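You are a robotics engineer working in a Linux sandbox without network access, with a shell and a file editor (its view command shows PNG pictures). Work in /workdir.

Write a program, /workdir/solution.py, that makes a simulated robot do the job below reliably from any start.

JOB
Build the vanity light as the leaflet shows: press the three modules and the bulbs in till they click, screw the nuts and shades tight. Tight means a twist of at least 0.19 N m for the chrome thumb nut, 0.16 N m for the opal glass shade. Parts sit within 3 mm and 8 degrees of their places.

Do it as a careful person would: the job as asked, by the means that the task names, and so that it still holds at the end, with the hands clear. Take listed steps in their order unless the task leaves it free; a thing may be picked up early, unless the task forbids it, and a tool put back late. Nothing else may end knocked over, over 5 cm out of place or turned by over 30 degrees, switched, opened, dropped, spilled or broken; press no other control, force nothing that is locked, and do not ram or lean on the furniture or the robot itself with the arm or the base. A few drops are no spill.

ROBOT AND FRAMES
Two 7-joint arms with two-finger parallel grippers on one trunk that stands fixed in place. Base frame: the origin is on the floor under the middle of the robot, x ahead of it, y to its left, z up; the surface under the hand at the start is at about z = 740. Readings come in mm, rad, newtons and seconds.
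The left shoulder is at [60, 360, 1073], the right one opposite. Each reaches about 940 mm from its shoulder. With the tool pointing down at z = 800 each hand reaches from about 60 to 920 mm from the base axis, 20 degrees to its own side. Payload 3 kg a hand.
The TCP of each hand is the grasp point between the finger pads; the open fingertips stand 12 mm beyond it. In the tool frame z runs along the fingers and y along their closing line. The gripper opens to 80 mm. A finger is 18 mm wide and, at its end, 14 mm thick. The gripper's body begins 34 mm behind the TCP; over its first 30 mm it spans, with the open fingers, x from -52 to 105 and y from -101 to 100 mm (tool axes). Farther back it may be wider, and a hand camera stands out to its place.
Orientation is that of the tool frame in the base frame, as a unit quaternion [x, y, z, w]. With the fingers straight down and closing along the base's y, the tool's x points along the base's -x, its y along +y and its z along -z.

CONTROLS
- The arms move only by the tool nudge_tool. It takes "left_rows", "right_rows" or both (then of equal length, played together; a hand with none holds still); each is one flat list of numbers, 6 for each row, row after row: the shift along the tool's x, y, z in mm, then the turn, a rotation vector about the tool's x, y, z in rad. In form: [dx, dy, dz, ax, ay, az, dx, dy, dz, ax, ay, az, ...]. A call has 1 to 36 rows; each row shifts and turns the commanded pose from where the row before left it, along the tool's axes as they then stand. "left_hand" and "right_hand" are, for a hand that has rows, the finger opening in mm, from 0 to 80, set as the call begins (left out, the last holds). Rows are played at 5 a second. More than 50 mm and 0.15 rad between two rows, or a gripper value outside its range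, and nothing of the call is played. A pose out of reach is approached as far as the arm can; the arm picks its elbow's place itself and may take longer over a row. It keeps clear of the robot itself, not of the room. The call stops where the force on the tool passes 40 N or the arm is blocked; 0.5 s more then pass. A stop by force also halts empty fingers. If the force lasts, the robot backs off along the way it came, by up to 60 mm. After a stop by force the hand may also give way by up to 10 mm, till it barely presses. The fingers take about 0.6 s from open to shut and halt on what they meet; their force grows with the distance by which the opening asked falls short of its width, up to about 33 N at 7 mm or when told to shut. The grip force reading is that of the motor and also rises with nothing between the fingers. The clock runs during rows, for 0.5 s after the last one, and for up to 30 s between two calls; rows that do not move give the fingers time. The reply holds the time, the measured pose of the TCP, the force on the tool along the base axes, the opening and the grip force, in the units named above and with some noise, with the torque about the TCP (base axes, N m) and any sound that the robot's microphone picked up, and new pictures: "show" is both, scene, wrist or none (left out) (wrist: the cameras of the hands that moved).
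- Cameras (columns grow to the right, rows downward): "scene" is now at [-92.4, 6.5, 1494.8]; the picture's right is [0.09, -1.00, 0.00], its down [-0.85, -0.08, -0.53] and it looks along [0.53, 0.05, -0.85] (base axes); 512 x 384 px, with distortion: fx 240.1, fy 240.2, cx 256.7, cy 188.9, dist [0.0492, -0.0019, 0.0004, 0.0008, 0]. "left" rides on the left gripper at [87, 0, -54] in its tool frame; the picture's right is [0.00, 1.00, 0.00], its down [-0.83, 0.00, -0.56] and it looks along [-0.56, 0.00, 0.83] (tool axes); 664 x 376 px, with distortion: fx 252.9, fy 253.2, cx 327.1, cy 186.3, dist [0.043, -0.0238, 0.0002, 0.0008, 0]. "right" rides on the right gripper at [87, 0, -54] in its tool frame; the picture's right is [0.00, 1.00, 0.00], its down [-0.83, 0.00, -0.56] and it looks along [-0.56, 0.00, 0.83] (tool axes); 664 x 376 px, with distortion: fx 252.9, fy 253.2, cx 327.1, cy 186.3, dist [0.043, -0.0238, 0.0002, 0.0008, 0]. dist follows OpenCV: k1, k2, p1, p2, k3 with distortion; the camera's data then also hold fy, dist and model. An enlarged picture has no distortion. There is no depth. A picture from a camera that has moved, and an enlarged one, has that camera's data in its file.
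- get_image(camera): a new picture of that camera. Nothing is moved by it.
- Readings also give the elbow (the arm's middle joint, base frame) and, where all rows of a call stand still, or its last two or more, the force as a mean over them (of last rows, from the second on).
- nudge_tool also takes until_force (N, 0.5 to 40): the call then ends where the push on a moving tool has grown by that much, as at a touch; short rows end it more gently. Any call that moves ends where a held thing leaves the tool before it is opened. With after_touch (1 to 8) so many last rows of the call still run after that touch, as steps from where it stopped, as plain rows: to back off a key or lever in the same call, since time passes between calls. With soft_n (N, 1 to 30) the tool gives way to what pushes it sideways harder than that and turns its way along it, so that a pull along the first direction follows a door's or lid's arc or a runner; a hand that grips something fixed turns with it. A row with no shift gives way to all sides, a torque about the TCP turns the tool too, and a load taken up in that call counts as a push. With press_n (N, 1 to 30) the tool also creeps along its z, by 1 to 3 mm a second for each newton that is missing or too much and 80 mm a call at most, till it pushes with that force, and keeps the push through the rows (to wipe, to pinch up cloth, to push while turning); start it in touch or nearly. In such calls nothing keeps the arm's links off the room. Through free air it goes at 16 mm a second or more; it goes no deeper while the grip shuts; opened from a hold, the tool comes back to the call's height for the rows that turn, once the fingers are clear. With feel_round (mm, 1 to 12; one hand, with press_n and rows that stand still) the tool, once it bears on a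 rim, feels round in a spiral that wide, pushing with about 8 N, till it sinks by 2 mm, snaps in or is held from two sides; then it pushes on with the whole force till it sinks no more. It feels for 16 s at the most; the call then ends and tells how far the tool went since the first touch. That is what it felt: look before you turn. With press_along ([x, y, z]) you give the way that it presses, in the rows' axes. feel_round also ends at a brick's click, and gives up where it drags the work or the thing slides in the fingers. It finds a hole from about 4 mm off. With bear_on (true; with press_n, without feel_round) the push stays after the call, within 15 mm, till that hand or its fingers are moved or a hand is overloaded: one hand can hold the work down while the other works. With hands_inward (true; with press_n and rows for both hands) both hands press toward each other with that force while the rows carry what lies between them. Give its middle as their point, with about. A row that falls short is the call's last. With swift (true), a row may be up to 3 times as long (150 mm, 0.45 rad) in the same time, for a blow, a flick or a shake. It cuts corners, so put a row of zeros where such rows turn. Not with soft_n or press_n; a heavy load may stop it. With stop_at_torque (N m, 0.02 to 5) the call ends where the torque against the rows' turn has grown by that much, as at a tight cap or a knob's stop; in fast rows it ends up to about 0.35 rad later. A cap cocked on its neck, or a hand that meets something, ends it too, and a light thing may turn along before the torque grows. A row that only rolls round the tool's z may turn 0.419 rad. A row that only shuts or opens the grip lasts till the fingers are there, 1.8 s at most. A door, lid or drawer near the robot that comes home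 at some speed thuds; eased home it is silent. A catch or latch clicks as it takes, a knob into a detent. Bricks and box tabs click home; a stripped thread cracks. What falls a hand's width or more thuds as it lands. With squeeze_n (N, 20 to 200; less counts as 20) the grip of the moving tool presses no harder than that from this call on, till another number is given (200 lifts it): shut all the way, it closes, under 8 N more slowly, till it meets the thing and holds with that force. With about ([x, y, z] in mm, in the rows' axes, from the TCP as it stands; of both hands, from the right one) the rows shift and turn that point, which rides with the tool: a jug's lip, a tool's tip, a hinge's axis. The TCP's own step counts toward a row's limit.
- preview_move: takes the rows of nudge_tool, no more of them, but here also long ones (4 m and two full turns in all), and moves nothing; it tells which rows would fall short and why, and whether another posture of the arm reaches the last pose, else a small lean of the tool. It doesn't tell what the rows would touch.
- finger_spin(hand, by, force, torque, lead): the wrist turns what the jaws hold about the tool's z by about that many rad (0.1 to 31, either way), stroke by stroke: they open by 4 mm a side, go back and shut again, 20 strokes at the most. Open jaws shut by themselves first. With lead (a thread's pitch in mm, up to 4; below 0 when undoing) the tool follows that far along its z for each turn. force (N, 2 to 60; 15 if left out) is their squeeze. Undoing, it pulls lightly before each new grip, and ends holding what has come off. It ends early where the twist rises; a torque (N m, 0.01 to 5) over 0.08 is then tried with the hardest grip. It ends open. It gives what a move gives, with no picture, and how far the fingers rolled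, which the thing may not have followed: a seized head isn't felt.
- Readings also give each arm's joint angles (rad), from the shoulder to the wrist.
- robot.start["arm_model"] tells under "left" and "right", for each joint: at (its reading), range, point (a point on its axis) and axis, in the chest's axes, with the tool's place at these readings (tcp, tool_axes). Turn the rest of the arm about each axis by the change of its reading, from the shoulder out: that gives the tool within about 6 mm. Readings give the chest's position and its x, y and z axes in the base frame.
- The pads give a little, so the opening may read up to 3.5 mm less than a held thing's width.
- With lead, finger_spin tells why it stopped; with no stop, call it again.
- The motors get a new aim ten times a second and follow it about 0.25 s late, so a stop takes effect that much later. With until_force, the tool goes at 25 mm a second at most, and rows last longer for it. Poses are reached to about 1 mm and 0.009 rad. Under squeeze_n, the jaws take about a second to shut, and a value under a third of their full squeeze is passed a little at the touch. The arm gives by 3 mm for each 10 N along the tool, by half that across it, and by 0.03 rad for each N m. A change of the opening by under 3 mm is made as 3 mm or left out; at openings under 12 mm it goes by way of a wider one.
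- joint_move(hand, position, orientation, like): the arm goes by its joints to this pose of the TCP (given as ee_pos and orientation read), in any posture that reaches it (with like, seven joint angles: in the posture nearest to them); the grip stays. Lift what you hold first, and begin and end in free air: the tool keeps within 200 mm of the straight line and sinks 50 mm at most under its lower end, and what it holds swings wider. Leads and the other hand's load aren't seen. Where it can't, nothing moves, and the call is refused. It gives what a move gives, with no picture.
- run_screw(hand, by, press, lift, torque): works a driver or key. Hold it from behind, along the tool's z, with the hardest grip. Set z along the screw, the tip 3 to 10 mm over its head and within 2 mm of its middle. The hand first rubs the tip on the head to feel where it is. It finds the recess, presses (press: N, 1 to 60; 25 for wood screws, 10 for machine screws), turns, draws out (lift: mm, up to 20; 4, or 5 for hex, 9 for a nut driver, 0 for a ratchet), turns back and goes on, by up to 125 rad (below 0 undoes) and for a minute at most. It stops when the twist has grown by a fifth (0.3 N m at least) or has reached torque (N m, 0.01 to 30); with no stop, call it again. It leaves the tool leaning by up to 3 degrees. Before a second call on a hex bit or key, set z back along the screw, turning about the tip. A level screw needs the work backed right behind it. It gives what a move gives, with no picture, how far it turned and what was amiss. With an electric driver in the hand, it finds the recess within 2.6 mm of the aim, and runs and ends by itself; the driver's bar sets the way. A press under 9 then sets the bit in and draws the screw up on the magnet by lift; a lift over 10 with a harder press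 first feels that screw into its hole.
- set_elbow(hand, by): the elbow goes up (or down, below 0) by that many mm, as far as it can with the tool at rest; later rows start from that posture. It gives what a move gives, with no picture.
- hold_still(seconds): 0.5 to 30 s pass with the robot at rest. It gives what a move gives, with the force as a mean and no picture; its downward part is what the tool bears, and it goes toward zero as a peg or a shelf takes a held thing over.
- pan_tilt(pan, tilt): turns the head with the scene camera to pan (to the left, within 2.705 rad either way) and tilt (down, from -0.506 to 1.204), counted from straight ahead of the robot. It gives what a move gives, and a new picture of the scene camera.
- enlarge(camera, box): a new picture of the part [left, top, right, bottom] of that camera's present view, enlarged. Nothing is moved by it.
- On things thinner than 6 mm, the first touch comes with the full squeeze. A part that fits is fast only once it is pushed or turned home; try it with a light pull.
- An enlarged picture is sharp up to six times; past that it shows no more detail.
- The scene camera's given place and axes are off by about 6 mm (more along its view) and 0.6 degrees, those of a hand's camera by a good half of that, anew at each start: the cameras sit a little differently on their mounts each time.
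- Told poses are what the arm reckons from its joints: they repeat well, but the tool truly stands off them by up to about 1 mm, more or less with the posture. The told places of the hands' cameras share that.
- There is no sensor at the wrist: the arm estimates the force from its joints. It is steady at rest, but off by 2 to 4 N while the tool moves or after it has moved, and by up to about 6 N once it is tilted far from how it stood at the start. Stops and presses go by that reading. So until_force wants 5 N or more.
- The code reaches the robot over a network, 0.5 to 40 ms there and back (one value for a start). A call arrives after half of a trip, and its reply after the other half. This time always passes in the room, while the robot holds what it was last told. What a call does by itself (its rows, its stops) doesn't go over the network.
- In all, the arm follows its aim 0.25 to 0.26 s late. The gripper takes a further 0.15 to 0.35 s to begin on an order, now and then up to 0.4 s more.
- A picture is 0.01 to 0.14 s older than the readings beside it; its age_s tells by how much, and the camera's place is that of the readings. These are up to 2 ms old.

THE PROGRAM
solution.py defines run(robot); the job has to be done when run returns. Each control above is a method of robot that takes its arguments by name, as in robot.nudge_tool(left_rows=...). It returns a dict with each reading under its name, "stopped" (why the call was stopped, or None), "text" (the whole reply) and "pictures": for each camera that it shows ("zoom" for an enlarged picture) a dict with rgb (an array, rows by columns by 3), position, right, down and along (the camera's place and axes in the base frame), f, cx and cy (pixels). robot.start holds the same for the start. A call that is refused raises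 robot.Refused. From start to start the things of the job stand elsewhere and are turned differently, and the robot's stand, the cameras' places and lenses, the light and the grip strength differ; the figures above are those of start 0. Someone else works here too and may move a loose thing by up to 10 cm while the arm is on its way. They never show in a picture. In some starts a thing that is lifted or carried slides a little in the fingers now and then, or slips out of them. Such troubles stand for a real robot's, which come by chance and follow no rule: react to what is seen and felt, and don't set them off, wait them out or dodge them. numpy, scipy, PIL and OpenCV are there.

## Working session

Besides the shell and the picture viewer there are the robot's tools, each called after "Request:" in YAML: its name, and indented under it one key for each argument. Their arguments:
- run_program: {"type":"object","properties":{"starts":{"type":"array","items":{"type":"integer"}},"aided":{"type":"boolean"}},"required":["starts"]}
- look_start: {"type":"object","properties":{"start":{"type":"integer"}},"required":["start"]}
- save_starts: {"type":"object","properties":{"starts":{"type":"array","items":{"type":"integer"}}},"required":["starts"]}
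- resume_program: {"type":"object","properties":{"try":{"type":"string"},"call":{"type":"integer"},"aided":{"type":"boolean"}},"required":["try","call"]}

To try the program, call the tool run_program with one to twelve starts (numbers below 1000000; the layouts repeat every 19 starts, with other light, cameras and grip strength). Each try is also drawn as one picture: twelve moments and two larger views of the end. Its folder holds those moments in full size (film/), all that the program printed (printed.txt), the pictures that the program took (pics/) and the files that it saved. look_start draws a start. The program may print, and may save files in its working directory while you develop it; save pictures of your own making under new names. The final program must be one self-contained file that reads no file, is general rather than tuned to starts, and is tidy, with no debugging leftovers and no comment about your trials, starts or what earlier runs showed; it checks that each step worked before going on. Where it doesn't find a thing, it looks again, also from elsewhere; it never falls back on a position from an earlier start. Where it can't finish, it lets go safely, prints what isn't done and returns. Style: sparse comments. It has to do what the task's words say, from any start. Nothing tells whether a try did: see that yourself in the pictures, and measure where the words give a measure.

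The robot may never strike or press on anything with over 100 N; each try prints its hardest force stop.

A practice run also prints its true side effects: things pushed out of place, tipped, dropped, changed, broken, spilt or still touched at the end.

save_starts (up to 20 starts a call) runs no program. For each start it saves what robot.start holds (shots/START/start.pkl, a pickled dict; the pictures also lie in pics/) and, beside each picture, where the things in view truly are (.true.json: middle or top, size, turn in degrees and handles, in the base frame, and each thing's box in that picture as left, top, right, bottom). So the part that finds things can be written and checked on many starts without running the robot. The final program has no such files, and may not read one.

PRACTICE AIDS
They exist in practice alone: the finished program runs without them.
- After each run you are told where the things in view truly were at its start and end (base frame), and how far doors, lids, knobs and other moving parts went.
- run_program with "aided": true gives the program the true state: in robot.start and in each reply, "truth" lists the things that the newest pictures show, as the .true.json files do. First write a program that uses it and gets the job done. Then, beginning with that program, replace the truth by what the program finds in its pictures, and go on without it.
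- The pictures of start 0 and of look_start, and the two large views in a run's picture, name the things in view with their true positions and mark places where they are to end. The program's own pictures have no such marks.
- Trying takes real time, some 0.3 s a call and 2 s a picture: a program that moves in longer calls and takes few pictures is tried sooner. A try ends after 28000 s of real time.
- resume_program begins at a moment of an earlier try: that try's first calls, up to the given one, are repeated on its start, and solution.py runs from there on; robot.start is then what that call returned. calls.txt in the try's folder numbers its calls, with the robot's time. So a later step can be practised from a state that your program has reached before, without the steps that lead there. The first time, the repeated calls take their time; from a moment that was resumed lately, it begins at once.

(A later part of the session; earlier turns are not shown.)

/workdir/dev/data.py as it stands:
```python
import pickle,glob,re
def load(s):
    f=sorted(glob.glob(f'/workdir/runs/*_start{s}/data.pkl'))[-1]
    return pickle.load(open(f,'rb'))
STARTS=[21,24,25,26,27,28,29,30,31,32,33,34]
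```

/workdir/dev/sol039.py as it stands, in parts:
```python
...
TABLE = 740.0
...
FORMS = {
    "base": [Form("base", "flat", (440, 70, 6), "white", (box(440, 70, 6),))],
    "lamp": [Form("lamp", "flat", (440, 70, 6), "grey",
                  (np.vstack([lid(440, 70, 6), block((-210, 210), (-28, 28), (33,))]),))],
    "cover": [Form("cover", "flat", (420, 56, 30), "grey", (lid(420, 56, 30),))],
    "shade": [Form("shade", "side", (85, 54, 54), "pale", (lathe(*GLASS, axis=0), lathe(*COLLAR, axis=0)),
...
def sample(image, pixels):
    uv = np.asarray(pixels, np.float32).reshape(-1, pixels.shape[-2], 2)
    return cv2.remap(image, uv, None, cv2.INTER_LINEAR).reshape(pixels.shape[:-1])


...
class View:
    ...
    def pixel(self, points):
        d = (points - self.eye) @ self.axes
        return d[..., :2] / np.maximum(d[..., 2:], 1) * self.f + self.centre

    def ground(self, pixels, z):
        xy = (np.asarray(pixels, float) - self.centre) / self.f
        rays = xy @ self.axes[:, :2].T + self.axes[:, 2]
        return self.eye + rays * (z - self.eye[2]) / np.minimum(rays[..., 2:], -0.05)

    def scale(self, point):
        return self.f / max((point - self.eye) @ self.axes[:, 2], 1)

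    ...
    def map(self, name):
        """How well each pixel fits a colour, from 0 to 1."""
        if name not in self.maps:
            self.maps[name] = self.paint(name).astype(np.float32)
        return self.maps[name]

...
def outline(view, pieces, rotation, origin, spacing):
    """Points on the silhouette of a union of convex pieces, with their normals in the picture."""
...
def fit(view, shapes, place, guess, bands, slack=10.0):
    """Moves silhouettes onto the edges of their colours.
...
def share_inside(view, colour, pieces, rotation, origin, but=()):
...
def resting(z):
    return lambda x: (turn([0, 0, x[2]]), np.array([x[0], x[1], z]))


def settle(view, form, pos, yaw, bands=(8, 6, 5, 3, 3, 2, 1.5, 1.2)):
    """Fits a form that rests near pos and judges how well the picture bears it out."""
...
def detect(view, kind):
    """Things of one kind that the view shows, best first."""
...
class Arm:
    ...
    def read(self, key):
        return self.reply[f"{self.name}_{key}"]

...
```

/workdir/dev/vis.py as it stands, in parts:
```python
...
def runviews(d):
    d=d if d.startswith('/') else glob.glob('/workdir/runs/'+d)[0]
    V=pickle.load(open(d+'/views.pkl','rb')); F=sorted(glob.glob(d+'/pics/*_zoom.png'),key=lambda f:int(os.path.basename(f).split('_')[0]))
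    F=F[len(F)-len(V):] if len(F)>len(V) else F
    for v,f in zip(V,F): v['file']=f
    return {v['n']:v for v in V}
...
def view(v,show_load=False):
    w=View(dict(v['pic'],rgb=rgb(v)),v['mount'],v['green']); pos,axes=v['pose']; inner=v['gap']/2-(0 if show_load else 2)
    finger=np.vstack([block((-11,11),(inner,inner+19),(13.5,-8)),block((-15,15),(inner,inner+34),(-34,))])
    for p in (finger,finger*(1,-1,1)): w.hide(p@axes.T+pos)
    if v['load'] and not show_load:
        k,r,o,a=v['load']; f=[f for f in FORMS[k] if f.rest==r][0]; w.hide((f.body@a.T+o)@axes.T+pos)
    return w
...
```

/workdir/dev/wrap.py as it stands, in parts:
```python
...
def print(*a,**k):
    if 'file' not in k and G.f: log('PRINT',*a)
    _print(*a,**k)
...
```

```bash
cd /workdir/dev; cat p2_motion.py; cat > t30.py <<'EOF'
from vis import *
V=runviews('041_start93')
for n in (905,909):
    v=V[max(m for m in V if m<=n)]; w=view(v)
    form=FORMS['shade'][1]
    t=settle(w,form,np.array([459,428,0.]),0)
    z=TABLE+form.size[2]/2
    x,shares=fit(w,[(form.colour,form.pieces)],resting(z),[459,428,0],(8,6,5,3,3,2,1.5,1.2),(10,10,30))
    R,o=resting(z)(x)
    points,normals=outline(w,form.pieces,R,o,2.0)
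    around=w.pixel(points@R.T+o)+normals*5*w.scale(o)
    print(n,t.pos,t.score,shares,sample(w.map('table'),around).sum()/sample(w.valid,around).sum(),share_inside(w,'pale',form.pieces,R,o))
    print(np.round(sample(w.red,around)[::6],2),np.round(sample(w.blue,around)[::6],2))
EOF
python3 t30.py; python3 see.py 041_start93 905:shade:table:pale
```

```text
# ---------------------------------------------------------------- arms

CAMERA = np.array([87.0, 0.0, -54.0])
CAMERA_AXES = np.array([[0, 1, 0], [-0.827, 0, -0.563], [-0.563, 0, 0.827]]).T
FINGERTIP = 12.0
RING_WALL, WALL_RADIUS, WALL_DEPTH = 10.9, 16.4, 5.5  # as flat fingers meet a ring's wall
LINKS = np.array([(0, 0, 0), (0, 0, 0), (82.5, 0, 316), (-82.5, 0, 384), (0, 0, 0), (-88, 0, 207), (0, 0, 0)])
JOINT_RANGES = np.array([(-2.8, 2.8), (-1.7, 1.7), (-2.8, 2.8), (0.1, 3.1), (-2.8, 2.8), (0.05, 2.6), (-3.6, 2.03)])
STRETCH = 215, 708
WRIST_ROLLS = np.radians(np.linspace(-226, 134, 121))
PALM = np.vstack([solid((-23, 23), (-101, 101), (-34, -40)), solid((-31, 31), (-101, 101), (-42, -95)),
                  solid((-52, -28), (-18, 18), (-44, -84)), solid((78, 112), (-23, 23), (-45, -82)),
                  lathe(*[(-back, 55) for back in range(100, 300, 28)])])
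FINGER = np.vstack([solid((-half, half), (0, thick), (z, z), 6)
                    for z, half, thick in ((12, 9, 14), (2, 9, 15), (-8, 10, 17), (-20, 12, 22), (-32, 14, 27))])


@dataclass(frozen=True, eq=False)
class Pose:
    """A place of the TCP. The camera trails the yaw; a positive tilt lowers its side."""
    pos: np.ndarray
    yaw: float = 0.0
    tilt: float = 0.0

    @cached_property
    def axes(self):
        ahead, (c, s, _) = heading(self.yaw), heading(self.tilt)
        return np.array([-ahead * c - UP * s, heading(self.yaw + 90), ahead * s - UP * c]).T

    def world(self, points):
        return points @ self.axes.T + self.pos

    def at(self, z):
        return replace(self, pos=at_height(self.pos, z))

    def raised(self, by):
        return self.at(self.pos[2] + by)

    def by_point(self, point):
        """The pose that brings a point of the tool frame to where the TCP is now."""
        return replace(self, pos=self.world(-np.asarray(point)))

    def toward(self, other, step, bend):
        """Poses on the way to another, at most step and bend apart."""
        turns = wrap(other.yaw - self.yaw), other.tilt - self.tilt
        n = max(math.ceil(max(math.dist(self.pos, other.pos) / step, math.hypot(*turns) / bend) - 1e-6), 1)
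        return [Pose(self.pos + (other.pos - self.pos) * t, self.yaw + turns[0] * t, self.tilt + turns[1] * t)
                for t in np.linspace(0, 1, n + 1)[1:]]


@dataclass
class Load:
    """A held thing, with its middle and axes in the tool frame."""
    thing: Thing
    offset: np.ndarray
    axes: np.ndarray
    gap: float = 0.0

    @classmethod
    def taken(cls, thing, pose):
        x, y, z = (thing.pos - pose.pos) @ pose.axes
        by_wall = thing.kind == "ring" and y < -12
        return cls(thing, np.array((0, -WALL_RADIUS, z) if by_wall else (x, 0, z)),
                   pose.axes.T @ turn([0, 0, thing.yaw - wrap(thing.yaw - pose.yaw, 90)]))

    @property
    def points(self):
        return self.thing.form.body @ self.axes.T + self.offset


def hand_points(opening, load=None):
    finger = FINGER + (0, opening / 2, 0)
    return np.vstack([PALM, finger, finger * (1, -1, 1)] + ([load.points] if load else []))


class Arm:
    def __init__(self, robot, name):
        self.robot, self.name = robot, name
        self.side = 1 if name == "left" else -1
        self.shoulder = np.array(robot.start["chest position"]) + (60, 360 * self.side, 0)
        self.home = Pose(np.array([400.0, 450.0 * self.side, 1380.0]))
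        self.lens = {key: robot.start["pictures"][name][key] for key in ("f", "cx", "cy")}
        self.frame = np.array(robot.start["pictures"][name]["rgb"].shape[1::-1])
        self.mount, self.calibrated, self.green = np.zeros(6), False, None
        self.load, self.sounds = None, []
        self.reply = robot.start
        self.aim = self.sensed()
        self.update(1.0)

    def read(self, key):
        return self.reply[f"{self.name}_{key}"]

    @property
    def gap(self):
        return self.read("finger_gap")

    def sensed(self):
        return np.array(self.read("ee_pos"), float), Rotation.from_quat(self.read("orientation")).as_matrix()

    @staticmethod
    def as_pose(pos, axes):
        yaw = wrap(bearing(axes[:, 1]) - 90)
        return Pose(pos, yaw, math.degrees(math.atan2(axes[:, 2] @ heading(yaw), -axes[2, 2])))

    @property
    def pose(self):
        return self.as_pose(*self.aim)

    @property
    def actual(self):
        return self.as_pose(*self.sensed())

    def update(self, share):
        """Draws the believed aim toward the readings, so that the next move makes up for the error."""
        (pos, axes), (aim, aimed) = self.sensed(), self.aim
        push = self.read("force")[2]
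        pos = pos - UP * (0.33 * push if push > 4 else 0)
        self.aim = aim + share * (pos - aim), aimed @ turn(share * twist(aimed.T @ axes))

    def tool_at(self, angles):
        pos, axes = self.shoulder, np.eye(3)
        for joint, (angle, link) in enumerate(zip(np.degrees(angles), LINKS)):
            axes = axes @ turn((0, angle, 0) if joint % 2 else (0, 0, -self.side * angle))
            pos = pos + axes @ link
        return pos, axes

    def postures(self, pose, rolls):
        """Elbow-up joint angles for given rolls of the wrist, their stretch, and their skew from the pose."""
        x, y, z = pose.axes.T
        cos, sin = np.cos(rolls)[:, None], self.side * np.sin(rolls)[:, None]
        pin, outward = cos * y - sin * x, -cos * x - sin * y
        wrist = pose.pos - LINKS[5, 2] * z + LINKS[5, 0] * outward - self.shoulder
        stretch, (upper, fore) = np.linalg.norm(wrist, axis=1), np.linalg.norm(LINKS[2:4], axis=1)
        azimuth, slope = np.arctan2(wrist[:, 1], wrist[:, 0]), np.arccos(wrist[:, 2] / stretch)
        lean, droop = (slope + sign * np.arccos(np.clip((a * a + stretch ** 2 - b * b) / (2 * a * stretch), -1, 1))
                       - math.atan2(link[0], link[2])
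                       for sign, a, b, link in ((-1, upper, fore, LINKS[2]), (1, fore, upper, LINKS[3])))
        level = np.c_[-np.sin(azimuth), np.cos(azimuth), 0 * azimuth]
        forearm = np.c_[np.sin(droop) * np.cos(azimuth), np.sin(droop) * np.sin(azimuth), np.cos(droop)]
        swivel = np.arctan2((np.cross(pin, level) * forearm).sum(1), (pin * level).sum(1))
        bend = np.arctan2((forearm * outward).sum(1), forearm @ z)
        angles = np.c_[-self.side * azimuth, lean, 0 * lean, droop - lean, self.side * swivel, bend, rolls]
        return angles, stretch, (forearm * pin).sum(1)

    def posture(self, pose):
        """The joint angles for a pose, and how far inside the arm's reach it lies; below 0 it is outside."""
        skew = self.postures(pose, WRIST_ROLLS)[2]
        roots = [np.interp(0, *zip(*sorted(zip(skew[k:k + 2], WRIST_ROLLS[k:k + 2]))))
                 for k in np.flatnonzero(skew[:-1] * skew[1:] <= 0)]
        angles, stretch, _ = self.postures(pose, np.array(roots or [WRIST_ROLLS[0]]))
        spare = np.minimum(angles - JOINT_RANGES[:, 0], JOINT_RANGES[:, 1] - angles).min(1)
        ease = np.min([170 * spare, stretch - STRETCH[0], STRETCH[1] - stretch], 0)
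        return angles[ease.argmax()], ease.max()

    def ease(self, pose):
        """How far inside the arm's reach a pose and the way down to it lie."""
        beyond = math.dist(pose.world(-LINKS[5] * UP), self.shoulder) + LINKS[5, 0] - STRETCH[1]
        if beyond > 0:
            return -beyond
        return min(self.posture(pose.at(z))[1] for z in {max(pose.pos[2], level) for level in (0, 880, 980)})

    def rows(self, poses, step, bend):
        rows, last, (pos, axes) = [], self.pose, self.aim
        for pose in poses:
            for p in last.toward(pose, step, bend):
                rotation = twist(axes.T @ p.axes)
                n = math.ceil(np.linalg.norm(rotation) / (1.1 * bend) + 1e-9)
                for _ in range(n):
                    rows.append(np.r_[(p.pos - pos) @ axes / n, np.radians(rotation) / n])
                    axes = axes @ turn(rotation / n)
                pos, axes = p.pos, p.axes
            last = pose
        return rows

    def call(self, control, **arguments):
        self.reply = control(**arguments)
        if self.reply.get("heard"):
            self.sounds.append(str(self.reply["heard"]))
        return self.reply["stopped"]

    def move(self, *poses, step=44.0, rest=1, opening=None, **options):
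        """Goes through poses in straight lines. Returns why it stopped early, if it did."""
        rows = self.rows(poses, step, 7.5) + [np.zeros(6)] * rest
        if opening is not None:
            options[f"{self.name}_hand"] = float(np.clip(opening, 0, 80))
        stopped = None
        while rows and not stopped:
            options[f"{self.name}_rows"], rows = np.ravel(rows[:36]).tolist(), rows[36:]
            stopped = self.call(self.robot.nudge_tool, **options)
        if poses:
            self.aim = poses[-1].pos, poses[-1].axes
        miss = math.dist(self.aim[0], self.sensed()[0])
        self.update(1.0 if stopped or miss > 2 or "press_n" in options else 0.6 if poses else 0.0)
        self.check_load(stopped)
        return stopped

    def check_load(self, stopped):
        if self.load and ("left the tool" in (stopped or "") or self.gap < self.load.gap - 4):
            kind, self.load = self.load.thing.kind, None
            raise Trouble(f"the {kind} slipped out of the fingers")

    def nudge(self, *rows):
        """Plays rows in the tool's own axes."""
        stopped = self.call(self.robot.nudge_tool, **{f"{self.name}_rows": np.ravel(rows).tolist()})
        self.update(1.0)
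        self.check_load(stopped)
        return stopped

    def go(self, *poses, **options):
        """A move through free air."""
        stopped = self.move(*poses, **options)
        if stopped or math.dist(poses[-1].pos, self.actual.pos) > 15:
            raise Trouble(f"the {self.name} arm did not get through: {stopped or 'out of reach'}")

    def creep(self, pose, step=5.0, force=7.0):
        """Moves slowly to a pose and tells whether the tool touched something on the way."""
        return bool(self.move(pose, step=step, until_force=force))

    def swing(self, postures):
        """Goes by the joints through postures. Tells whether the robot found a way."""
        for angles in postures:
            pos, axes = self.tool_at(angles)
            try:
                stopped = self.call(self.robot.joint_move, hand=self.name, position=pos.tolist(),
                                    orientation=Rotation.from_matrix(axes).as_quat().tolist(), like=angles.tolist())
            except self.robot.Refused:
                return False
            self.update(1.0)
            self.check_load(stopped)
            if stopped:
                raise Trouble(f"the {self.name} arm did not get through: {stopped}")
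        return True

    def grip(self, opening):
        self.move(opening=opening, rest=3)

    def feel(self, radius, force):
        """Feels round for the hole that the held part has missed."""
        self.move(rest=4, press_n=force, feel_round=radius)

    def press(self, most=33.0):
        """Presses down harder and harder, and tells whether something clicked."""
        for _ in range(14):
            if self.nudge((0, 0, 1.5, 0, 0, 0)) or self.clicked or self.read("force")[2] > most:
                break
        self.nudge((0, 0, -0.3 * max(self.read("force")[2] - 2, 0), 0, 0, 0), np.zeros(6))
        return self.clicked

    @property
    def clicked(self):
        return any("snap" in sound or "click" in sound for sound in self.sounds)

    def spin(self, angle, lead, torque):
        """Turns the held part along its thread. Returns the turn in rad and whether the torque was reached."""
        self.load = None
        stopped = self.call(self.robot.finger_spin, hand=self.name, by=angle, force=20, torque=torque, lead=lead)
        self.update(1.0)
        return abs(self.reply.get("fingers rolled", 0.0)), "rose to the torque" in (stopped or "")

    def roll(self, angle):
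        """Turns the tool about its z and returns the twist against it."""
        n = math.ceil(abs(angle) / 0.14)
        self.nudge(*[(0, 0, 0, 0, 0, angle / n)] * n, np.zeros(6), np.zeros(6))
        return self.read("ft_torque")[2]

    def wring(self, enough, step):
        """Turns the part between the open fingers on with the hardest grip. Returns the highest twist met."""
        opening, highest = self.gap, 0.0
        self.roll(-0.7)
        idle = np.mean([self.roll(step) for _ in range(3)])
        self.grip(0)
        for _ in range(12):
            highest = max(highest, self.roll(step) - idle)
            if highest >= enough:
                break
        self.grip(opening)
        return highest

    def snap(self, point, zoom, show_load=False):
        """An enlarged picture around a point, with the hand's own parts masked."""
        pos, axes = self.sensed()
        ray = ((point - pos) @ axes - CAMERA) @ CAMERA_AXES
        half = self.frame / 2 / max(zoom, 1.01)
        middle = ray[:2] / ray[2] * self.lens["f"] + (self.lens["cx"], self.lens["cy"])
        middle = np.clip(middle, half, self.frame - half)
        reply = self.robot.enlarge(camera=self.name, box=np.abs(np.r_[middle - half, middle + half].round(2)).tolist())
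        view = View(reply["pictures"]["zoom"], self.mount, self.green)
        if self.green is None:
            self.green = view.green
        inner = self.gap / 2 - (0 if show_load else 2)
        finger = np.vstack([block((-11, 11), (inner, inner + 19), (13.5, -8)),
                            block((-15, 15), (inner, inner + 34), (-34,))])
        hidden = [finger, finger * (1, -1, 1)] + ([self.load.points] if self.load and not show_load else [])
        for points in hidden:
            view.hide(points @ axes.T + pos)
        return view
905 [458.52 426.85 782.5 ] 0.44594242599824546 [[0.45 1.  ]] 1.0 0.952284038066864
[ 0.01 -0.   -0.01  0.01 -0.    0.   -0.    0.02  0.03  0.04  0.01  0.02  0.02  0.02  0.03  0.03  0.05  0.05  0.06  0.05  0.05  0.06  0.05  0.05  0.03  0.03  0.04  0.04
  0.05  0.04  0.02  0.03  0.02 -0.01 -0.   -0.01 -0.02 -0.    0.01  0.01  0.   -0.01 -0.    0.   -0.01  0.    0.01  0.02  0.01  0.01] [-0.01  0.   -0.   -0.01  0.   -0.    0.    0.01  0.01  0.02  0.01  0.01  0.02  0.    0.01  0.01  0.04  0.01  0.03  0.02  0.02  0.03  0.03  0.03  0.02  0.01  0.03  0.01
  0.02  0.01 -0.    0.    0.01 -0.02 -0.02 -0.02 -0.02 -0.03 -0.01 -0.02 -0.02 -0.03 -0.02  0.01 -0.01  0.   -0.01  0.   -0.01  0.01]
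909 [459.87 428.03 782.5 ] 0.444555610610702 [[0.44 1.  ]] 0.86683637 0.959644615650177
[0.03 0.03 0.07 0.11 0.16 0.17 0.12 0.09 0.06 0.03 0.03 0.04 0.01 0.02 0.04] [ 0.01  0.03  0.02  0.05  0.06  0.06  0.03  0.04  0.03  0.02  0.01  0.01 -0.    0.02  0.03]
905 shade flat [458.52 426.82 782.5 ] -4.3 0.44
```

View /tmp/a.png

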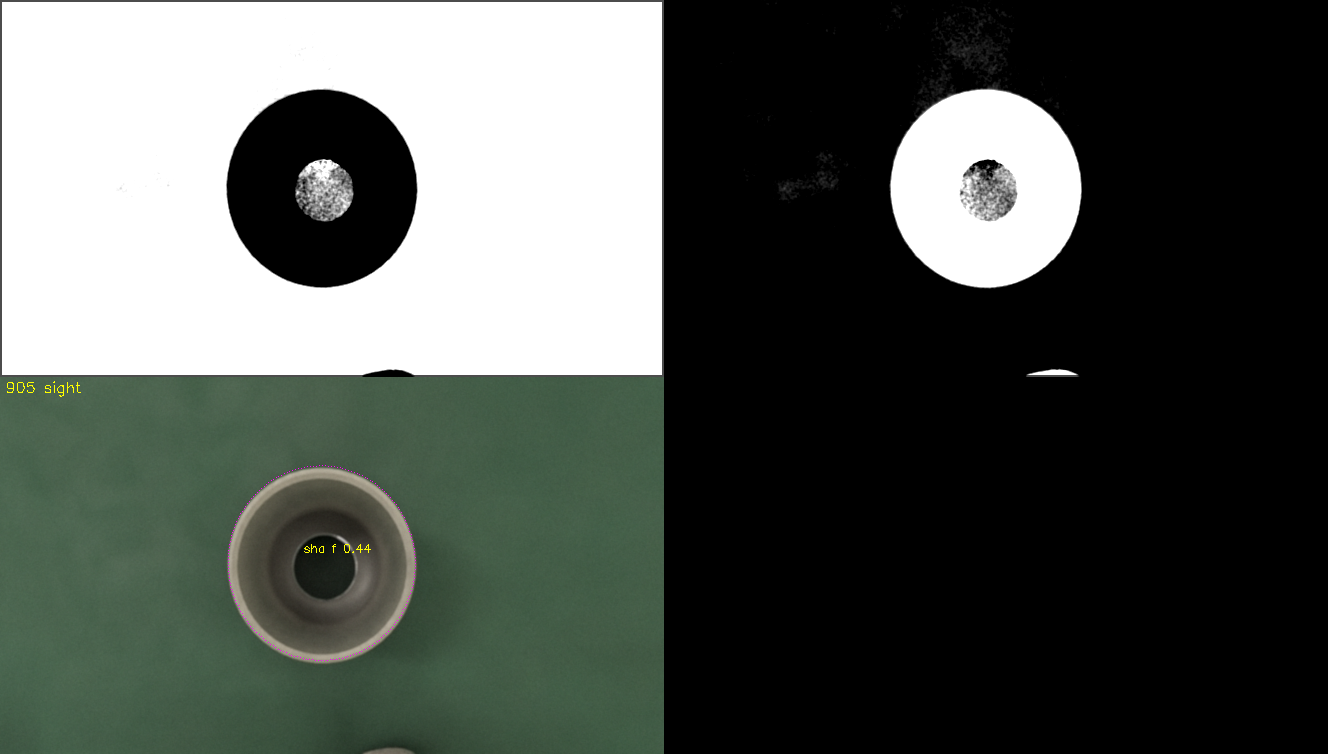

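```bash
cd /workdir/dev; cat > t31.py <<'EOF'
from vis import *
def signed(w,form,t):
    R,o=resting(t.pos[2])([t.pos[0],t.pos[1],t.yaw])
    sc=w.scale(o); reach=max(2.5*sc,3)
    points,normals=outline(w,form.pieces,R,o,max(2.,sc))
    uv=w.pixel(points@R.T+o); probes=uv[:,None]+normals[:,None]*np.linspace(-reach,reach,32)[:,None]
    p=sample(w.map(form.colour),probes); ok=(p[:,:4].mean(1)>0.8)&(p[:,-4:].mean(1)<0.2)
    return np.median((2*p[ok].mean(1)-1)*reach/sc) if ok.sum()>5 else np.nan
for d in sorted(glob.glob('/workdir/runs/041_start*'))+sorted(glob.glob('/workdir/runs/038_start*')):
    try: V=runviews(d)
    except Exception as e: continue
    out={'flat':[],'side':[]}
    ns=[n for n,v in V.items() if v['tag'] and v['tag'][-1]=='sight' and any('shade' in x for x in v['tag'])]
    for n in ns[:9]:
        w=view(V[n]); c=w.ground(w.centre,TABLE+40)
        for t in detect(w,'shade')[:1]:
            out[t.form.rest].append((round(t.score,2),round(float(signed(w,t.form,t)),2)))
    print(os.path.basename(d),out,flush=True)
EOF
python3 t31.py
```

```text
041_start59 {'flat': [], 'side': []}
041_start60 {'flat': [], 'side': []}
041_start65 {'flat': [], 'side': []}
041_start68 {'flat': [], 'side': []}
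041_start75 {'flat': [], 'side': []}
041_start80 {'flat': [], 'side': []}
041_start87 {'flat': [], 'side': []}
041_start90 {'flat': [], 'side': []}
041_start91 {'flat': [], 'side': []}
041_start92 {'flat': [], 'side': []}
041_start93 {'flat': [], 'side': []}
041_start94 {'flat': [], 'side': []}
038_start70 {'flat': [], 'side': []}
038_start71 {'flat': [], 'side': []}
038_start72 {'flat': [], 'side': []}
038_start73 {'flat': [], 'side': []}
038_start74 {'flat': [], 'side': []}
038_start75 {'flat': [], 'side': []}
038_start76 {'flat': [], 'side': []}
038_start77 {'flat': [], 'side': []}
```

```bash
cd /workdir/dev; cat wrap.py | head -120; python3 -c "
from vis import *
V=runviews('041_start93')
print([(n,v['tag']) for n,v in V.items()][-30:])"
```

```text
# ======== development wrapper
import pickle, time, traceback, os
np.set_printoptions(precision=1, suppress=True, linewidth=200)
NAME={'base':'base','cover':'cover','ring':'ring','module':'dimmer','carrier':'fuse','block':'terminal','nut':'nut','bulb':'bulb','shade':'shade'}
class G: n=0; t=0; truth=[]; views=[]; f=None; job=None; tag=[]
def log(*a):
    print(f"[{G.n} t{G.t:.0f}]",*a,file=G.f); G.f.flush()
def true(kind,p,far=1e9):
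    c=[t for t in G.truth if NAME.get(t['name'].split()[-1])==kind and math.dist(t['centre'],p)<far]
    return min(c,key=lambda t:math.dist(t['centre'],p)) if c else None
class Proxy:
    def __init__(s,r): s._r=r; s.start=r.start; s.Refused=r.Refused
    def __getattr__(s,name):
        def call(**k):
            G.n+=1
            try: r=getattr(s._r,name)(**k)
            except s._r.Refused as e:
                log('  . REFUSED',name,str(e)[:200]); raise
            if 'truth' in r: G.truth=r['truth']['things'] if isinstance(r['truth'],dict) else r['truth']
            if name=='preview_move':
                if 'every row is in reach' not in r['text']: log('  . preview',r['text'][:160].replace('\n',' '))
            elif name=='enlarge': G.pic=r['pictures']['zoom']
            elif 't' in r:
                G.t=r['t']; h=k.get('hand') or ('left' if 'left_rows' in k else 'right')
                o={a:b for a,b in k.items() if not a.endswith('rows') and a!='hand'}
                x={a:b for a,b in r.items() if not a.startswith(('left_','right_','chest','head','stops so','left joints','right joints','stopped in')) and a not in('t','text','pictures','stopped','truth')}
                log('  .',h[0],name[:6],r[h+'_ee_pos'],'F',r[h+'_force'],'g',r[h+'_finger_gap'],r[h+'_grip_force'],'q',np.array(r[h+'_joint angles']),(o or '') if name!='joint_move' else '',(r['stopped'] or '')[-70:],x or '')
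            return r
        return call
def hook(cls,name,after=None,before=None):
    f=getattr(cls,name)
    def g(*a,**k):
        if before: before(*a,**k)
        G.tag.append(name)
        try: r=f(*a,**k)
        finally: G.tag.pop()
        if after: after(r,*a,**k)
        return r
    setattr(cls,name,g)
def d_thing(t):
    if t is None: return 'NONE'
    s=f"{t.kind} {t.form.rest}{'' if t.face_up else ' DOWN'} {t.pos} yaw {t.yaw:.1f} sc {t.score:.2f}"; u=true(t.kind,t.pos,60)
    return s+(f" err {t.pos-u['centre']} {wrap(t.yaw-u['yaw'],180) if t.form.period else 0:.1f}" if u else '')
def d_pose(p): return f"{p.pos} y{p.yaw:.0f} t{p.tilt:.0f}"
def a_snap(v,arm,point,zoom,show_load=False):
    l=arm.load
    G.views.append(dict(n=G.n,pic={k:x for k,x in G.pic.items() if k!='rgb'},mount=arm.mount.copy(),green=arm.green,pose=arm.sensed(),gap=arm.gap,tag=list(G.tag),point=np.array(point),truth=G.truth,hand=arm.name,
        load=l and (l.thing.kind,l.thing.form.rest,l.offset,l.axes),lamp=G.job.bench.lamp and (G.job.bench.lamp.pos,G.job.bench.lamp.yaw),jpg=cv2.imencode('.png',G.pic['rgb'])[1] if 0 else None))
    inhand(arm)
def inhand(arm):
    l=arm.load
    if l:
        pos,axes=arm.sensed(); u=true(l.thing.kind,pos+axes@l.offset,40)
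        if u:
            e=l.offset-(u['centre']-pos)@axes
            log('  inhand',l.thing.kind,'err',e,'tilt',u['tilt'],'yaw',round(wrap(u['yaw']-arm.actual.yaw,180),1),'SLID' if np.abs(e).max()>2.3 else '')
hook(Arm,'snap',a_snap)
hook(Cell,'sight',lambda r,s,arm,*a:log('sight',arm.name,d_thing(r)))
hook(Cell,'choose',lambda p,s,*a:log('plan',p.arm.name,d_pose(p.grip),'open',p.opening,'room',p.room,'ease',round(p.arm.ease(p.grip)),'->',p.place and d_pose(p.place)))
hook(Cell,'pick',lambda r,s,t,p:log('picked',t.kind,'gap',p.arm.gap,p.arm.read('grip_force'),'offset',p.arm.load.offset))
def a_lamp(r,s,*a,**k):
    l=s.bench.lamp; u=true('base',l.pos); log('lamp',l.pos[:2],round(l.yaw,2),'true',u and (u['centre'],u['yaw']))
hook(Cell,'measure_lamp',a_lamp); hook(Cell,'calibrate',lambda r,s,arm:log('mount',arm.name,arm.mount,s.bench.lamp.pos,s.bench.lamp.yaw))
hook(Cell,'survey',lambda r,s:log('survey','; '.join(f"{t.kind[:3]}{t.pos[:2].astype(int)}{t.score:.2f}" for t in s.bench.things)))
hook(Job,'line_up',lambda seat,s,arm,*a,**k:inhand(arm) or log('touch',arm.name,arm.load.thing.kind,'off',arm.actual.pos-seat.pos,'dyaw',round(arm.actual.yaw-seat.yaw,2),'yaw',round(seat.yaw)))
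hook(Arm,'feel',lambda r,arm,*a:log('feel',arm.reply.get(f'the {arm.name} tool went since the first touch'),arm.reply['stopped'],arm.sounds))
hook(Arm,'press',lambda r,arm,*a:log('press',r,arm.actual.pos,arm.sounds))
hook(Arm,'spin',lambda r,arm,*a:log('spin',r,arm.actual.pos,arm.reply['stopped'],arm.reply.get('heard')))
hook(Arm,'wring',lambda r,arm,*a:log('wring',round(r,2),arm.actual.pos,arm.reply.get('heard')))
hook(Job,'probe',lambda r,s,arm,p,o:log('probe',round(r-p[2],1),near_lamp('ring') if o!=40 else ''))
for nm in ('hand_over','read_label','put_down','recover','overview','clear_lamp'): hook(Job if nm in('hand_over','recover','clear_lamp') else Cell,nm)
hook(Cell,'shove',lambda r,s,t,*a:log('PRINT shove',d_thing(t)))
hook(Cell,'take_away',lambda r,s,t:log('PRINT took away',t.kind,[(u['centre'],u['tilt']) for u in G.truth if NAME.get(u['name'].split()[-1])==t.kind]),lambda s,t:log('PRINT take_away',d_thing(t),near_lamp(t.kind)))
def wrapf(name):
    f=globals()[name]
    def g(*a,**k):
        r=f(*a,**k); log(name,*(np.round(x,2) for x in (r if isinstance(r,tuple) else (r,)))); return r
    globals()[name]=g
_lean=lean_of
def lean_of(view,top):
    r=_lean(view,top); u=true('ring',top,30); log('lean',r,u and (round(bearing(np.array(u['centre'])-top))%360,u['tilt'])); return r
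wrapf('print_on'); wrapf('measure_bulb')
def near_lamp(kind):
    lamp=G.job.bench.lamp
    return [(np.round((np.array(u['centre'])-lamp.pos)@turn([0,0,lamp.yaw])).astype(int).tolist(),u['tilt']) for u in G.truth if NAME.get(u['name'].split()[-1])==kind and lamp.covers(np.array(u['centre']),35)]
hook(Cell,'stray',lambda t,s,kind:log('stray',d_thing(t),'| true',near_lamp(kind)))
_attempt=Job.attempt
def attempt(s,step,*a,**k):
    nm=f"{getattr(getattr(step,'func',step),'__name__','')}{getattr(step,'args','')}"
    log('=====',nm,'cpu',round(time.process_time()))
    robots=[a_.robot for a_ in s.arms]
    for a_ in s.arms: a_.robot=None
    try: pickle.dump(s.__dict__ if 0 else dump(s),open(f'state_{G.n}.pkl','wb'))
    except Exception as e: log('nopickle',e)
    for a_,r in zip(s.arms,robots): a_.robot=r
    return _attempt(s,step,*a,**k)
def th2(t): return t and (t.kind,FORMS[t.kind].index(t.form),t.pos,t.yaw,t.score,t.face_up)
def th3(x): return x and Thing(FORMS[x[0]][x[1]],*x[2:])
def dump(s):
    import zlib
    b=dict(s.bench.__dict__); b['lamp']=th2(b['lamp']); b['things']=[th2(t) for t in b['things']]
    return zlib.compress(pickle.dumps(dict(bench=b,arms=[{k:getattr(a,k) for k in('mount','calibrated','green','lens','frame')} for a in s.arms],job={k:v for k,v in s.__dict__.items() if k not in('arms','bench','steps','reference','missed','mishaps')})))
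Job.attempt=attempt
_print=print
def print(*a,**k):
    if 'file' not in k and G.f: log('PRINT',*a)
    _print(*a,**k)
def run(robot):
    G.f=open('log.txt','w'); p=Proxy(robot)
    try:
        if RESUME:
            import zlib,base64
            st=pickle.loads(zlib.decompress(base64.b64decode(RESUME)))
            p.start=dict(robot.start); p.start['pictures']={h:dict(a['lens'],rgb=np.zeros((*a['frame'][::-1],3))) for h,a in zip(('left','right'),st['arms'])}
            if 'left_ee_pos' not in p.start: p.start.update({k:v for k,v in robot.hold_still(seconds=0.5).items() if k!='pictures'})
        job=G.job=Job(p)
        if RESUME:
            job.bench.__dict__.update(st['bench']); job.bench.lamp_astray=False; job.bench.lamp=th3(job.bench.lamp); job.bench.things=[th3(t) for t in job.bench.things]; job.__dict__.update(st['job']); job.sealed=set(job.sealed)
[(943, ['measure_lamp']), (946, ['pick']), (951, ['sight']), (955, ['measure_lamp']), (956, ['measure_lamp']), (959, ['pick']), (964, ['sight']), (968, ['measure_lamp']), (969, ['measure_lamp']), (972, ['pick']), (977, ['sight']), (981, ['measure_lamp']), (982, ['measure_lamp']), (985, ['pick']), (990, ['sight']), (994, ['measure_lamp']), (995, ['measure_lamp']), (998, ['pick']), (1003, ['sight']), (1007, ['measure_lamp']), (1008, ['measure_lamp']), (1011, ['pick']), (1016, ['sight']), (1020, ['measure_lamp']), (1021, ['measure_lamp']), (1024, ['pick']), (1029, ['sight']), (1033, ['measure_lamp']), (1034, ['measure_lamp']), (1037, ['pick'])]
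```

```bash
cd /workdir/dev; python3 - <<'EOF'
s=open('t31.py').read()
s=s.replace("v['tag'][-1]=='sight' and any('shade' in x for x in v['tag'])]","v['tag'][-1]=='sight' and v['point'][2]>760 and abs(v['point'][2]-755)>5]")
open('t31.py','w').write(s)
EOF
python3 t31.py
```

```text
041_start59 {'flat': [(0.65, 0.49), (0.73, 0.48), (0.62, 0.52)], 'side': [(0.83, 0.36), (0.79, 0.31), (0.82, 0.34)]}
041_start60 {'flat': [(0.92, 0.32), (0.86, 0.38), (0.92, 0.33)], 'side': [(0.86, 0.28), (0.84, 0.26), (0.89, 0.25), (0.9, 0.28)]}
041_start65 {'flat': [(0.85, 0.39), (0.86, 0.4), (0.83, 0.38)], 'side': [(0.81, 0.31), (0.83, 0.35), (0.85, 0.26), (0.81, 0.37), (0.84, 0.3), (0.88, 0.19)]}
041_start68 {'flat': [(0.95, 0.31), (0.64, 0.49), (0.63, 0.56)], 'side': [(0.7, 0.18), (0.73, 0.46), (0.76, 0.4)]}
041_start75 {'flat': [(0.94, 0.26), (0.98, 0.29), (1.0, 0.18)], 'side': [(0.9, 0.2), (0.85, 0.21), (0.92, 0.16)]}
041_start80 {'flat': [(0.67, 0.47), (0.89, 0.36), (0.94, 0.33)], 'side': [(0.86, 0.22), (0.8, 0.36), (0.85, 0.32), (0.84, 0.32)]}
041_start87 {'flat': [(0.86, 0.36), (0.89, 0.36), (0.88, 0.41)], 'side': [(0.8, 0.19), (0.85, 0.28), (0.87, 0.23), (0.86, 0.29)]}
041_start90 {'flat': [(1.0, 0.23), (1.0, 0.21), (0.97, 0.31), (0.98, 0.26)], 'side': [(0.86, 0.28), (0.9, 0.19)]}
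041_start91 {'flat': [(0.78, 0.43), (0.78, 0.43), (0.71, 0.51)], 'side': [(0.81, 0.36), (0.86, 0.25), (0.87, 0.28), (0.82, 0.34), (0.82, 0.28), (0.82, 0.31)]}
041_start92 {'flat': [(0.94, 0.32), (0.9, 0.37), (0.88, 0.37)], 'side': [(0.89, 0.24), (0.82, 0.24), (0.87, 0.31), (0.76, 0.36)]}
041_start93 {'flat': [(0.46, 0.72), (0.44, 0.7)], 'side': [(0.61, 0.56), (0.67, 0.47), (0.56, 0.34), (0.61, 0.2), (0.71, 0.41), (0.72, 0.43), (0.72, 0.43)]}
041_start94 {'flat': [(0.79, 0.43), (0.69, 0.42), (0.73, 0.5), (0.81, 0.42)], 'side': [(0.87, 0.31), (0.73, 0.23), (0.84, 0.29)]}
038_start70 {'flat': [(0.96, 0.3), (0.89, 0.37), (0.98, 0.27)], 'side': [(0.89, 0.19), (0.82, 0.3), (0.65, 0.56), (0.86, 0.23), (0.79, 0.2), (0.89, 0.25)]}
038_start71 {'flat': [(0.97, 0.31), (0.93, 0.33), (0.93, 0.33)], 'side': [(0.87, 0.22), (0.9, 0.21)]}
038_start72 {'flat': [(0.79, 0.42), (0.71, 0.48), (0.83, 0.41)], 'side': [(0.86, 0.33), (0.86, 0.29), (0.81, 0.3), (0.89, 0.28), (0.76, 0.34)]}
038_start73 {'flat': [(0.63, 0.52), (0.67, 0.52), (0.67, 0.49)], 'side': [(0.79, 0.25), (0.81, 0.35), (0.77, 0.34), (0.76, 0.44), (0.77, 0.34)]}
038_start74 {'flat': [(0.75, 0.39), (0.61, 0.53), (0.68, 0.47)], 'side': [(0.78, 0.39), (0.87, 0.28), (0.78, 0.38), (0.85, 0.28)]}
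038_start75 {'flat': [(0.9, 0.3), (0.99, 0.21), (0.99, 0.26), (0.99, 0.27), (0.99, 0.24)], 'side': [(0.9, 0.2), (0.86, 0.18), (0.91, 0.2)]}
038_start76 {'flat': [(1.0, 0.23), (1.0, 0.18), (1.0, 0.19)], 'side': [(0.87, 0.2), (0.91, 0.22), (0.89, 0.22), (0.9, 0.19), (0.9, 0.18)]}
038_start77 {'flat': [(0.83, 0.42), (0.81, 0.4), (0.83, 0.41)], 'side': [(0.79, 0.37), (0.82, 0.3), (0.83, 0.35)]}
```

```bash
cd /workdir/runs; for k in dimmer fuse terminal cover nut ring bulb shade; do echo -n "$k: "; cat 03[0-8]_start*/log.txt 041_start*/log.txt 2>/dev/null | grep -a "\] sight" | grep -a " $k " | sed -E 's/.* '$k' ([a-z]+) .* sc ([0-9.]+).*/\2\1/' | sort | awk '{a[NR]=$1} END{printf "n=%d: ",NR; for(i=1;i<=8;i++) printf "%s ",a[i]; printf " median %s\n",a[int(NR/2)]}'; done; grep -ac "sight .* NONE" 03[0-8]_start*/log.txt 041_start*/log.txt | grep -v ":0"
```

```text
dimmer: n=38: 0.50flat 0.53flat 0.62flat 0.65flat 0.66flat 0.87flat 0.88flat 0.89flat  median 0.92flat
fuse: n=72: 0.91flat 0.96flat 0.96side 0.96side 0.97flat 0.97side 0.97side 0.98flat  median 0.99side
terminal: n=35: 0.67flat 0.77flat 0.77flat 0.79flat 0.79flat 0.83flat 0.85flat 0.85flat  median 0.89flat
cover: n=33: 0.55flat 0.57flat 0.58flat 0.59flat 0.61flat 0.61flat 0.61flat 0.62flat  median 0.64flat
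nut: n=119: 0.51upturned 0.55upturned 0.56side 0.57side 0.57upturned 0.58side 0.59side 0.61side  median 0.97flat
ring: n=128: 0.48flat 0.51flat 0.56flat 0.62flat 0.76flat 0.79flat 0.80flat 0.80flat  median 0.93flat
bulb: n=144: 0.57side 0.61side 0.62side 0.62side 0.62side 0.63side 0.63side 0.63side  median 0.80side
shade: n=241: 0.46flat 0.56side 0.59flat 0.61flat 0.61side 0.62flat 0.63flat 0.63flat  median 0.84side
031_start42/log.txt:20
032_start42/log.txt:1
035_start49/log.txt:1
038_start73/log.txt:1
041_start87/log.txt:2
```

```bash
cd /workdir/dev; ./L 041_start93 | tail -62 | cut -c1-170 | head -44; cd ../runs; grep -a "\] sight" 03[0-8]_start*/log.txt 041_start*/log.txt | grep -aE "(dimmer|ring|nut) .* sc 0\.(4|5[0-5])" | cut -c1-170
```

```text
[794 t1495] picked shade gap 53.5 31.2 offset [0.3 0.  6.9]
[806 t1517] sight left shade side [702.7 251.9 767. ] yaw 1.1 sc 0.67 err [-0.3 -1.1  0. ] -89.9
[806 t1517] plan left [680.7 251.5 774. ] y1 t10 open 70.0 room 10 ease 42 -> [699.9 256.2 805.6] y91 t-78
[813 t1524] lamp [548.6  47.8] 87.02 true ([549.0, 49.0, 768.0], -93.0)
[820 t1534] picked shade gap 53.0 31.2 offset [-20.1   0.   11.2]
[835 t1557] sight left shade flat [698.1 250.5 782.5] yaw -2.8 sc 0.46 err [ 0.1 -1.5  0.5] 0.0
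[835 t1557] plan left [698.1 250.5 815. ] y-3 t0 open 70.0 room 24 ease 104 -> None
[842 t1565] lamp [548.1  47.5] 87.0 true ([549.0, 49.0, 768.0], -93.0)
[849 t1575] picked shade gap 53.2 31.3 offset [ 0.2  0.  32.1]
[860 t1589]   inhand shade err [ 0.9  0.4 -1.4] tilt 0 yaw -77.6 
[860 t1589] touch left shade off [-0.   0.7  7.4] dyaw -0.43 yaw -3
[861 t1661] spin (18.727, True) [ 540.  -100.3  859.5] rose to the torque asked for None
[868 t1671] wring 0.4 [ 540.6 -100.1  859.5] None
[869 t1672] PRINT shade tightened to 0.40 N m
[873 t1679] probe 0.6 
[873 t1679] ===== fit_shade(0.0,) cpu 51
[876 t1682] sight left shade side [470.5 430.1 767. ] yaw 66.6 sc 0.56 err [0.5 0.1 0. ] -0.4
[876 t1682] plan left [461.8 409.9 774. ] y67 t10 open 70.0 room 24 ease 15 -> [456.3 435.  805.6] y127 t-78
[881 t1688] lamp [548.   47.6] 86.82 true ([548.0, 48.0, 768.0], -93.0)
[888 t1700] picked shade gap 53.5 30.7 offset [-20.3   0.   11. ]
[912 t1730] sight left shade side [582.8 471.7 767. ] yaw 28.0 sc 0.71 err [-0.2 -1.3  0. ] 0.0
[912 t1730] plan left [563.4 461.4 774. ] y28 t10 open 70.0 room 4 ease 9 -> [585.3 456.7 805.6] y-32 t-78
[917 t1736] lamp [547.8  47.8] 86.84 true ([548.0, 48.0, 768.0], -93.0)
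[921 t1744] PRINT the fingers met something on their way to the shade; trying again
[925 t1749] sight left shade side [583.2 471.7 767. ] yaw 28.0 sc 0.72 err [ 0.2 -1.3  0. ] -0.0
[925 t1749] plan left [563.8 461.4 774. ] y28 t10 open 70.0 room 4 ease 9 -> [585.3 456.7 805.6] y-32 t-78
[930 t1753] lamp [547.8  47.3] 86.81 true ([548.0, 48.0, 768.0], -93.0)
[934 t1760] PRINT the fingers met something on their way to the shade; trying again
[938 t1765] sight left shade side [583.2 471.8 767. ] yaw 28.0 sc 0.72 err [ 0.2 -1.2  0. ] -0.0
[938 t1765] plan left [563.8 461.4 774. ] y28 t10 open 70.0 room 24 ease 9 -> [585.3 456.7 805.6] y-32 t-78
[943 t1769] lamp [547.9  47.3] 86.81 true ([548.0, 48.0, 768.0], -93.0)
[947 t1777] PRINT the fingers met something on their way to the shade; trying again
[951 t1782] sight left shade side [583.4 471.7 767. ] yaw 28.0 sc 0.69 err [ 0.4 -1.3  0. ] -0.0
[951 t1782] plan left [563.9 461.4 774. ] y28 t10 open 70.0 room 24 ease 9 -> [585.3 456.7 805.6] y-32 t-78
[956 t1786] lamp [547.8  47.2] 86.84 true ([548.0, 48.0, 768.0], -93.0)
[960 t1794] PRINT the fingers met something on their way to the shade; trying again
[964 t1799] sight left shade side [583.2 471.8 767. ] yaw 28.0 sc 0.71 err [ 0.2 -1.2  0. ] -0.0
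[964 t1799] plan left [563.7 461.5 774. ] y28 t10 open 70.0 room 24 ease 9 -> [585.3 456.7 805.6] y-32 t-78
[969 t1806] lamp [547.8  47.5] 86.81 true ([548.0, 48.0, 768.0], -93.0)
[973 t1813] PRINT the fingers met something on their way to the shade; trying again
[977 t1818] sight left shade side [583.2 471.9 767. ] yaw 28.0 sc 0.74 err [ 0.2 -1.1  0. ] 0.0
[977 t1818] plan left [563.8 461.5 774. ] y28 t10 open 70.0 room 24 ease 9 -> [585.3 456.7 805.6] y-32 t-78
[982 t1823] lamp [547.6  47.4] 86.81 true ([548.0, 48.0, 768.0], -93.0)
[986 t1829] PRINT the fingers met something on their way to the shade; trying again
030_start42/log.txt:[402 t1471] sight right ring flat [ 645.1 -101.5  753. ] yaw -8.2 sc 0.51 err [0.1 0.5 0. ] 0.0
032_start42/log.txt:[294 t1290] sight left ring flat [697.6 -21.2 753. ] yaw 0.9 sc 0.48 err [-1.4 -0.2  4. ] 0.0
038_start71/log.txt:[113 t189] sight left dimmer flat [ 403.7 -140.6  750. ] yaw 124.8 sc 0.53 err [-0.3  0.4  0. ] -0.2
038_start72/log.txt:[435 t816] sight right nut upturned [ 433.  -361.2  748. ] yaw -8.9 sc 0.51 err [ 1.  -0.2  0. ] 0.0
038_start75/log.txt:[560 t1030] sight right nut upturned [ 408.2 -194.5  748. ] yaw 16.2 sc 0.55 err [-0.8 -0.5  0. ] 0.0
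038_start76/log.txt:[111 t184] sight left dimmer flat [ 442.2 -164.   750. ] yaw 85.0 sc 0.50 err [0.2 1.  0. ] -0.0
```

```bash
cd /workdir/dev; grep -an "PRINT" ../runs/041_start75/log.txt | cut -c1-150 | head -20; grep -an -B12 "did not get through" ../runs/041_start75/log.txt | cut -c1-230 | head -40; grep -an -B8 "has shifted" ../runs/041_start75/log.txt | cut -c1-200 | head -30
```

```text
267:[256 t362] PRINT the nut slipped out of the fingers; trying again
272:[260 t368] PRINT take_away nut side [619.6 160.4 789. ] yaw 60.0 sc 0.54 err [-14.4 -24.6  38. ] -77.0 [([72, -47, 8], 16)]
280:[267 t382] PRINT took away nut [([490.0, -162.0, 748.0], 0), ([634.0, 185.0, 751.0], 16)]
285:[271 t387] PRINT take_away nut side [619.2 160.2 789. ] yaw 60.0 sc 0.55 err [-14.8 -24.8  38. ] -77.0 [([72, -47, 8], 16)]
293:[278 t403] PRINT took away nut [([490.0, -162.0, 748.0], 0), ([634.0, 185.0, 751.0], 16)]
298:[282 t409] PRINT take_away nut side [619.5 160.7 789. ] yaw 60.0 sc 0.54 err [-14.5 -24.3  38. ] -77.0 [([72, -47, 8], 16)]
309:[292 t432] PRINT took away nut [([490.0, -162.0, 748.0], 0), ([634.0, 185.0, 751.0], 16)]
317:[299 t443] PRINT take_away nut side [619.8 160.6 789. ] yaw 60.0 sc 0.55 err [-14.2 -24.4  38. ] -77.0 [([72, -47, 8], 16)]
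328:[309 t464] PRINT took away nut [([490.0, -162.0, 748.0], 0), ([634.0, 185.0, 751.0], 16)]
426:[404 t762] PRINT nut tightened to 0.36 N m
487:[455 t1012] PRINT nut tightened to 0.28 N m
675:[622 t1243] PRINT the bulb has shifted in the fingers; trying again
679:[625 t1247] PRINT the left arm did not get through: out of reach; trying again
794:[733 t1396] PRINT the bulb slipped out of the fingers; trying again
1038:[967 t1775] PRINT shade tightened to 0.53 N m
1114:[1036 t1945] PRINT shade tightened to 0.28 N m
1187:[1103 t2108] PRINT shade tightened to 0.55 N m
1198:[1112 t2121] PRINT the vanity light is built
667-[617 t1238]   . l nudge_ [429.3, 4.0, 778.8] F [-0.8, 3.2, -0.5] g 15.6 36.3 q [ 0.7  0.5  0.   2.3 -0.   0.4 -0.5]   
668-[617 t1238] picked bulb gap 15.6 36.3 offset [-8.1  0.   5.9]
669-[618 t1240]   . l nudge_ [429.5, 4.4, 805.0] F [-0.5, 2.0, -0.8] g 15.6 36.1 q [ 0.7  0.4  0.   2.3 -0.   0.4 -0.5]   
670-[619 t1241]   . l joint_ [434.2, 39.5, 815.2] F [1.2, 1.4, -0.6] g 15.6 35.7 q [ 0.7  0.4  0.   2.2 -0.3  0.8 -0.5]   
671-[620 t1242]   . l joint_ [460.2, 92.1, 849.6] F [0.2, 2.5, -1.0] g 15.6 36.2 q [ 0.7  0.4  0.   2.1 -0.5  1.1 -0.5]   
672-[621 t1243]   . l nudge_ [460.3, 92.4, 849.6] F [1.9, 2.6, -1.5] g 15.6 35.9 q [ 0.7  0.4  0.   2.1 -0.5  1.1 -0.5]   
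673-[622 t1243]   inhand bulb err [-10.6   0.3 -21.1] tilt 160 yaw 14.0 SLID
674-[622 t1243] measure_bulb [-6.4  0.   6.1] -0.22 -89.23 0.24
675-[622 t1243] PRINT the bulb has shifted in the fingers; trying again
676-[623 t1244]   . l joint_ [446.6, 46.1, 814.8] F [-0.2, 3.3, -1.0] g 15.6 36.2 q [ 0.7  0.4  0.   2.2 -0.3  0.8 -0.7]   
677-[624 t1246]   . l joint_ [460.1, 18.4, 804.6] F [-0.2, 1.7, -1.4] g 15.6 36.0 q [ 0.7  0.4 -0.   2.3  0.   0.4 -0.9]   
678-[625 t1247]   . l nudge_ [463.4, 16.3, 789.6] F [-0.3, 7.7, 32.8] g 16.0 36.4 q [ 0.7  0.5 -0.   2.3  0.   0.4 -0.9]   
679:[625 t1247] PRINT the left arm did not get through: out of reach; trying again
667-[617 t1238]   . l nudge_ [429.3, 4.0, 778.8] F [-0.8, 3.2, -0.5] g 15.6 36.3 q [ 0.7  0.5  0.   2.3 -0.   0.4 -0.5]   
668-[617 t1238] picked bulb gap 15.6 36.3 offset [-8.1  0.   5.9]
669-[618 t1240]   . l nudge_ [429.5, 4.4, 805.0] F [-0.5, 2.0, -0.8] g 15.6 36.1 q [ 0.7  0.4  0.   2.3 -0.   0.4 -0.5]   
670-[619 t1241]   . l joint_ [434.2, 39.5, 815.2] F [1.2, 1.4, -0.6] g 15.6 35.7 q [ 0.7  0.4  0.   2.2 -0.3  0.8 -0.5]   
671-[620 t1242]   . l joint_ [460.2, 92.1, 849.6] F [0.2, 2.5, -1.0] g 15.6 36.2 q [ 0.7  0.4  0.   2.1 -0.5  1.1 -0.5]   
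672-[621 t1243]   . l nudge_ [460.3, 92.4, 849.6] F [1.9, 2.6, -1.5] g 15.6 35.9 q [ 0.7  0.4  0.   2.1 -0.5  1.1 -0.5]   
673-[622 t1243]   inhand bulb err [-10.6   0.3 -21.1] tilt 160 yaw 14.0 SLID
674-[622 t1243] measure_bulb [-6.4  0.   6.1] -0.22 -89.23 0.24
675:[622 t1243] PRINT the bulb has shifted in the fingers; trying again
```

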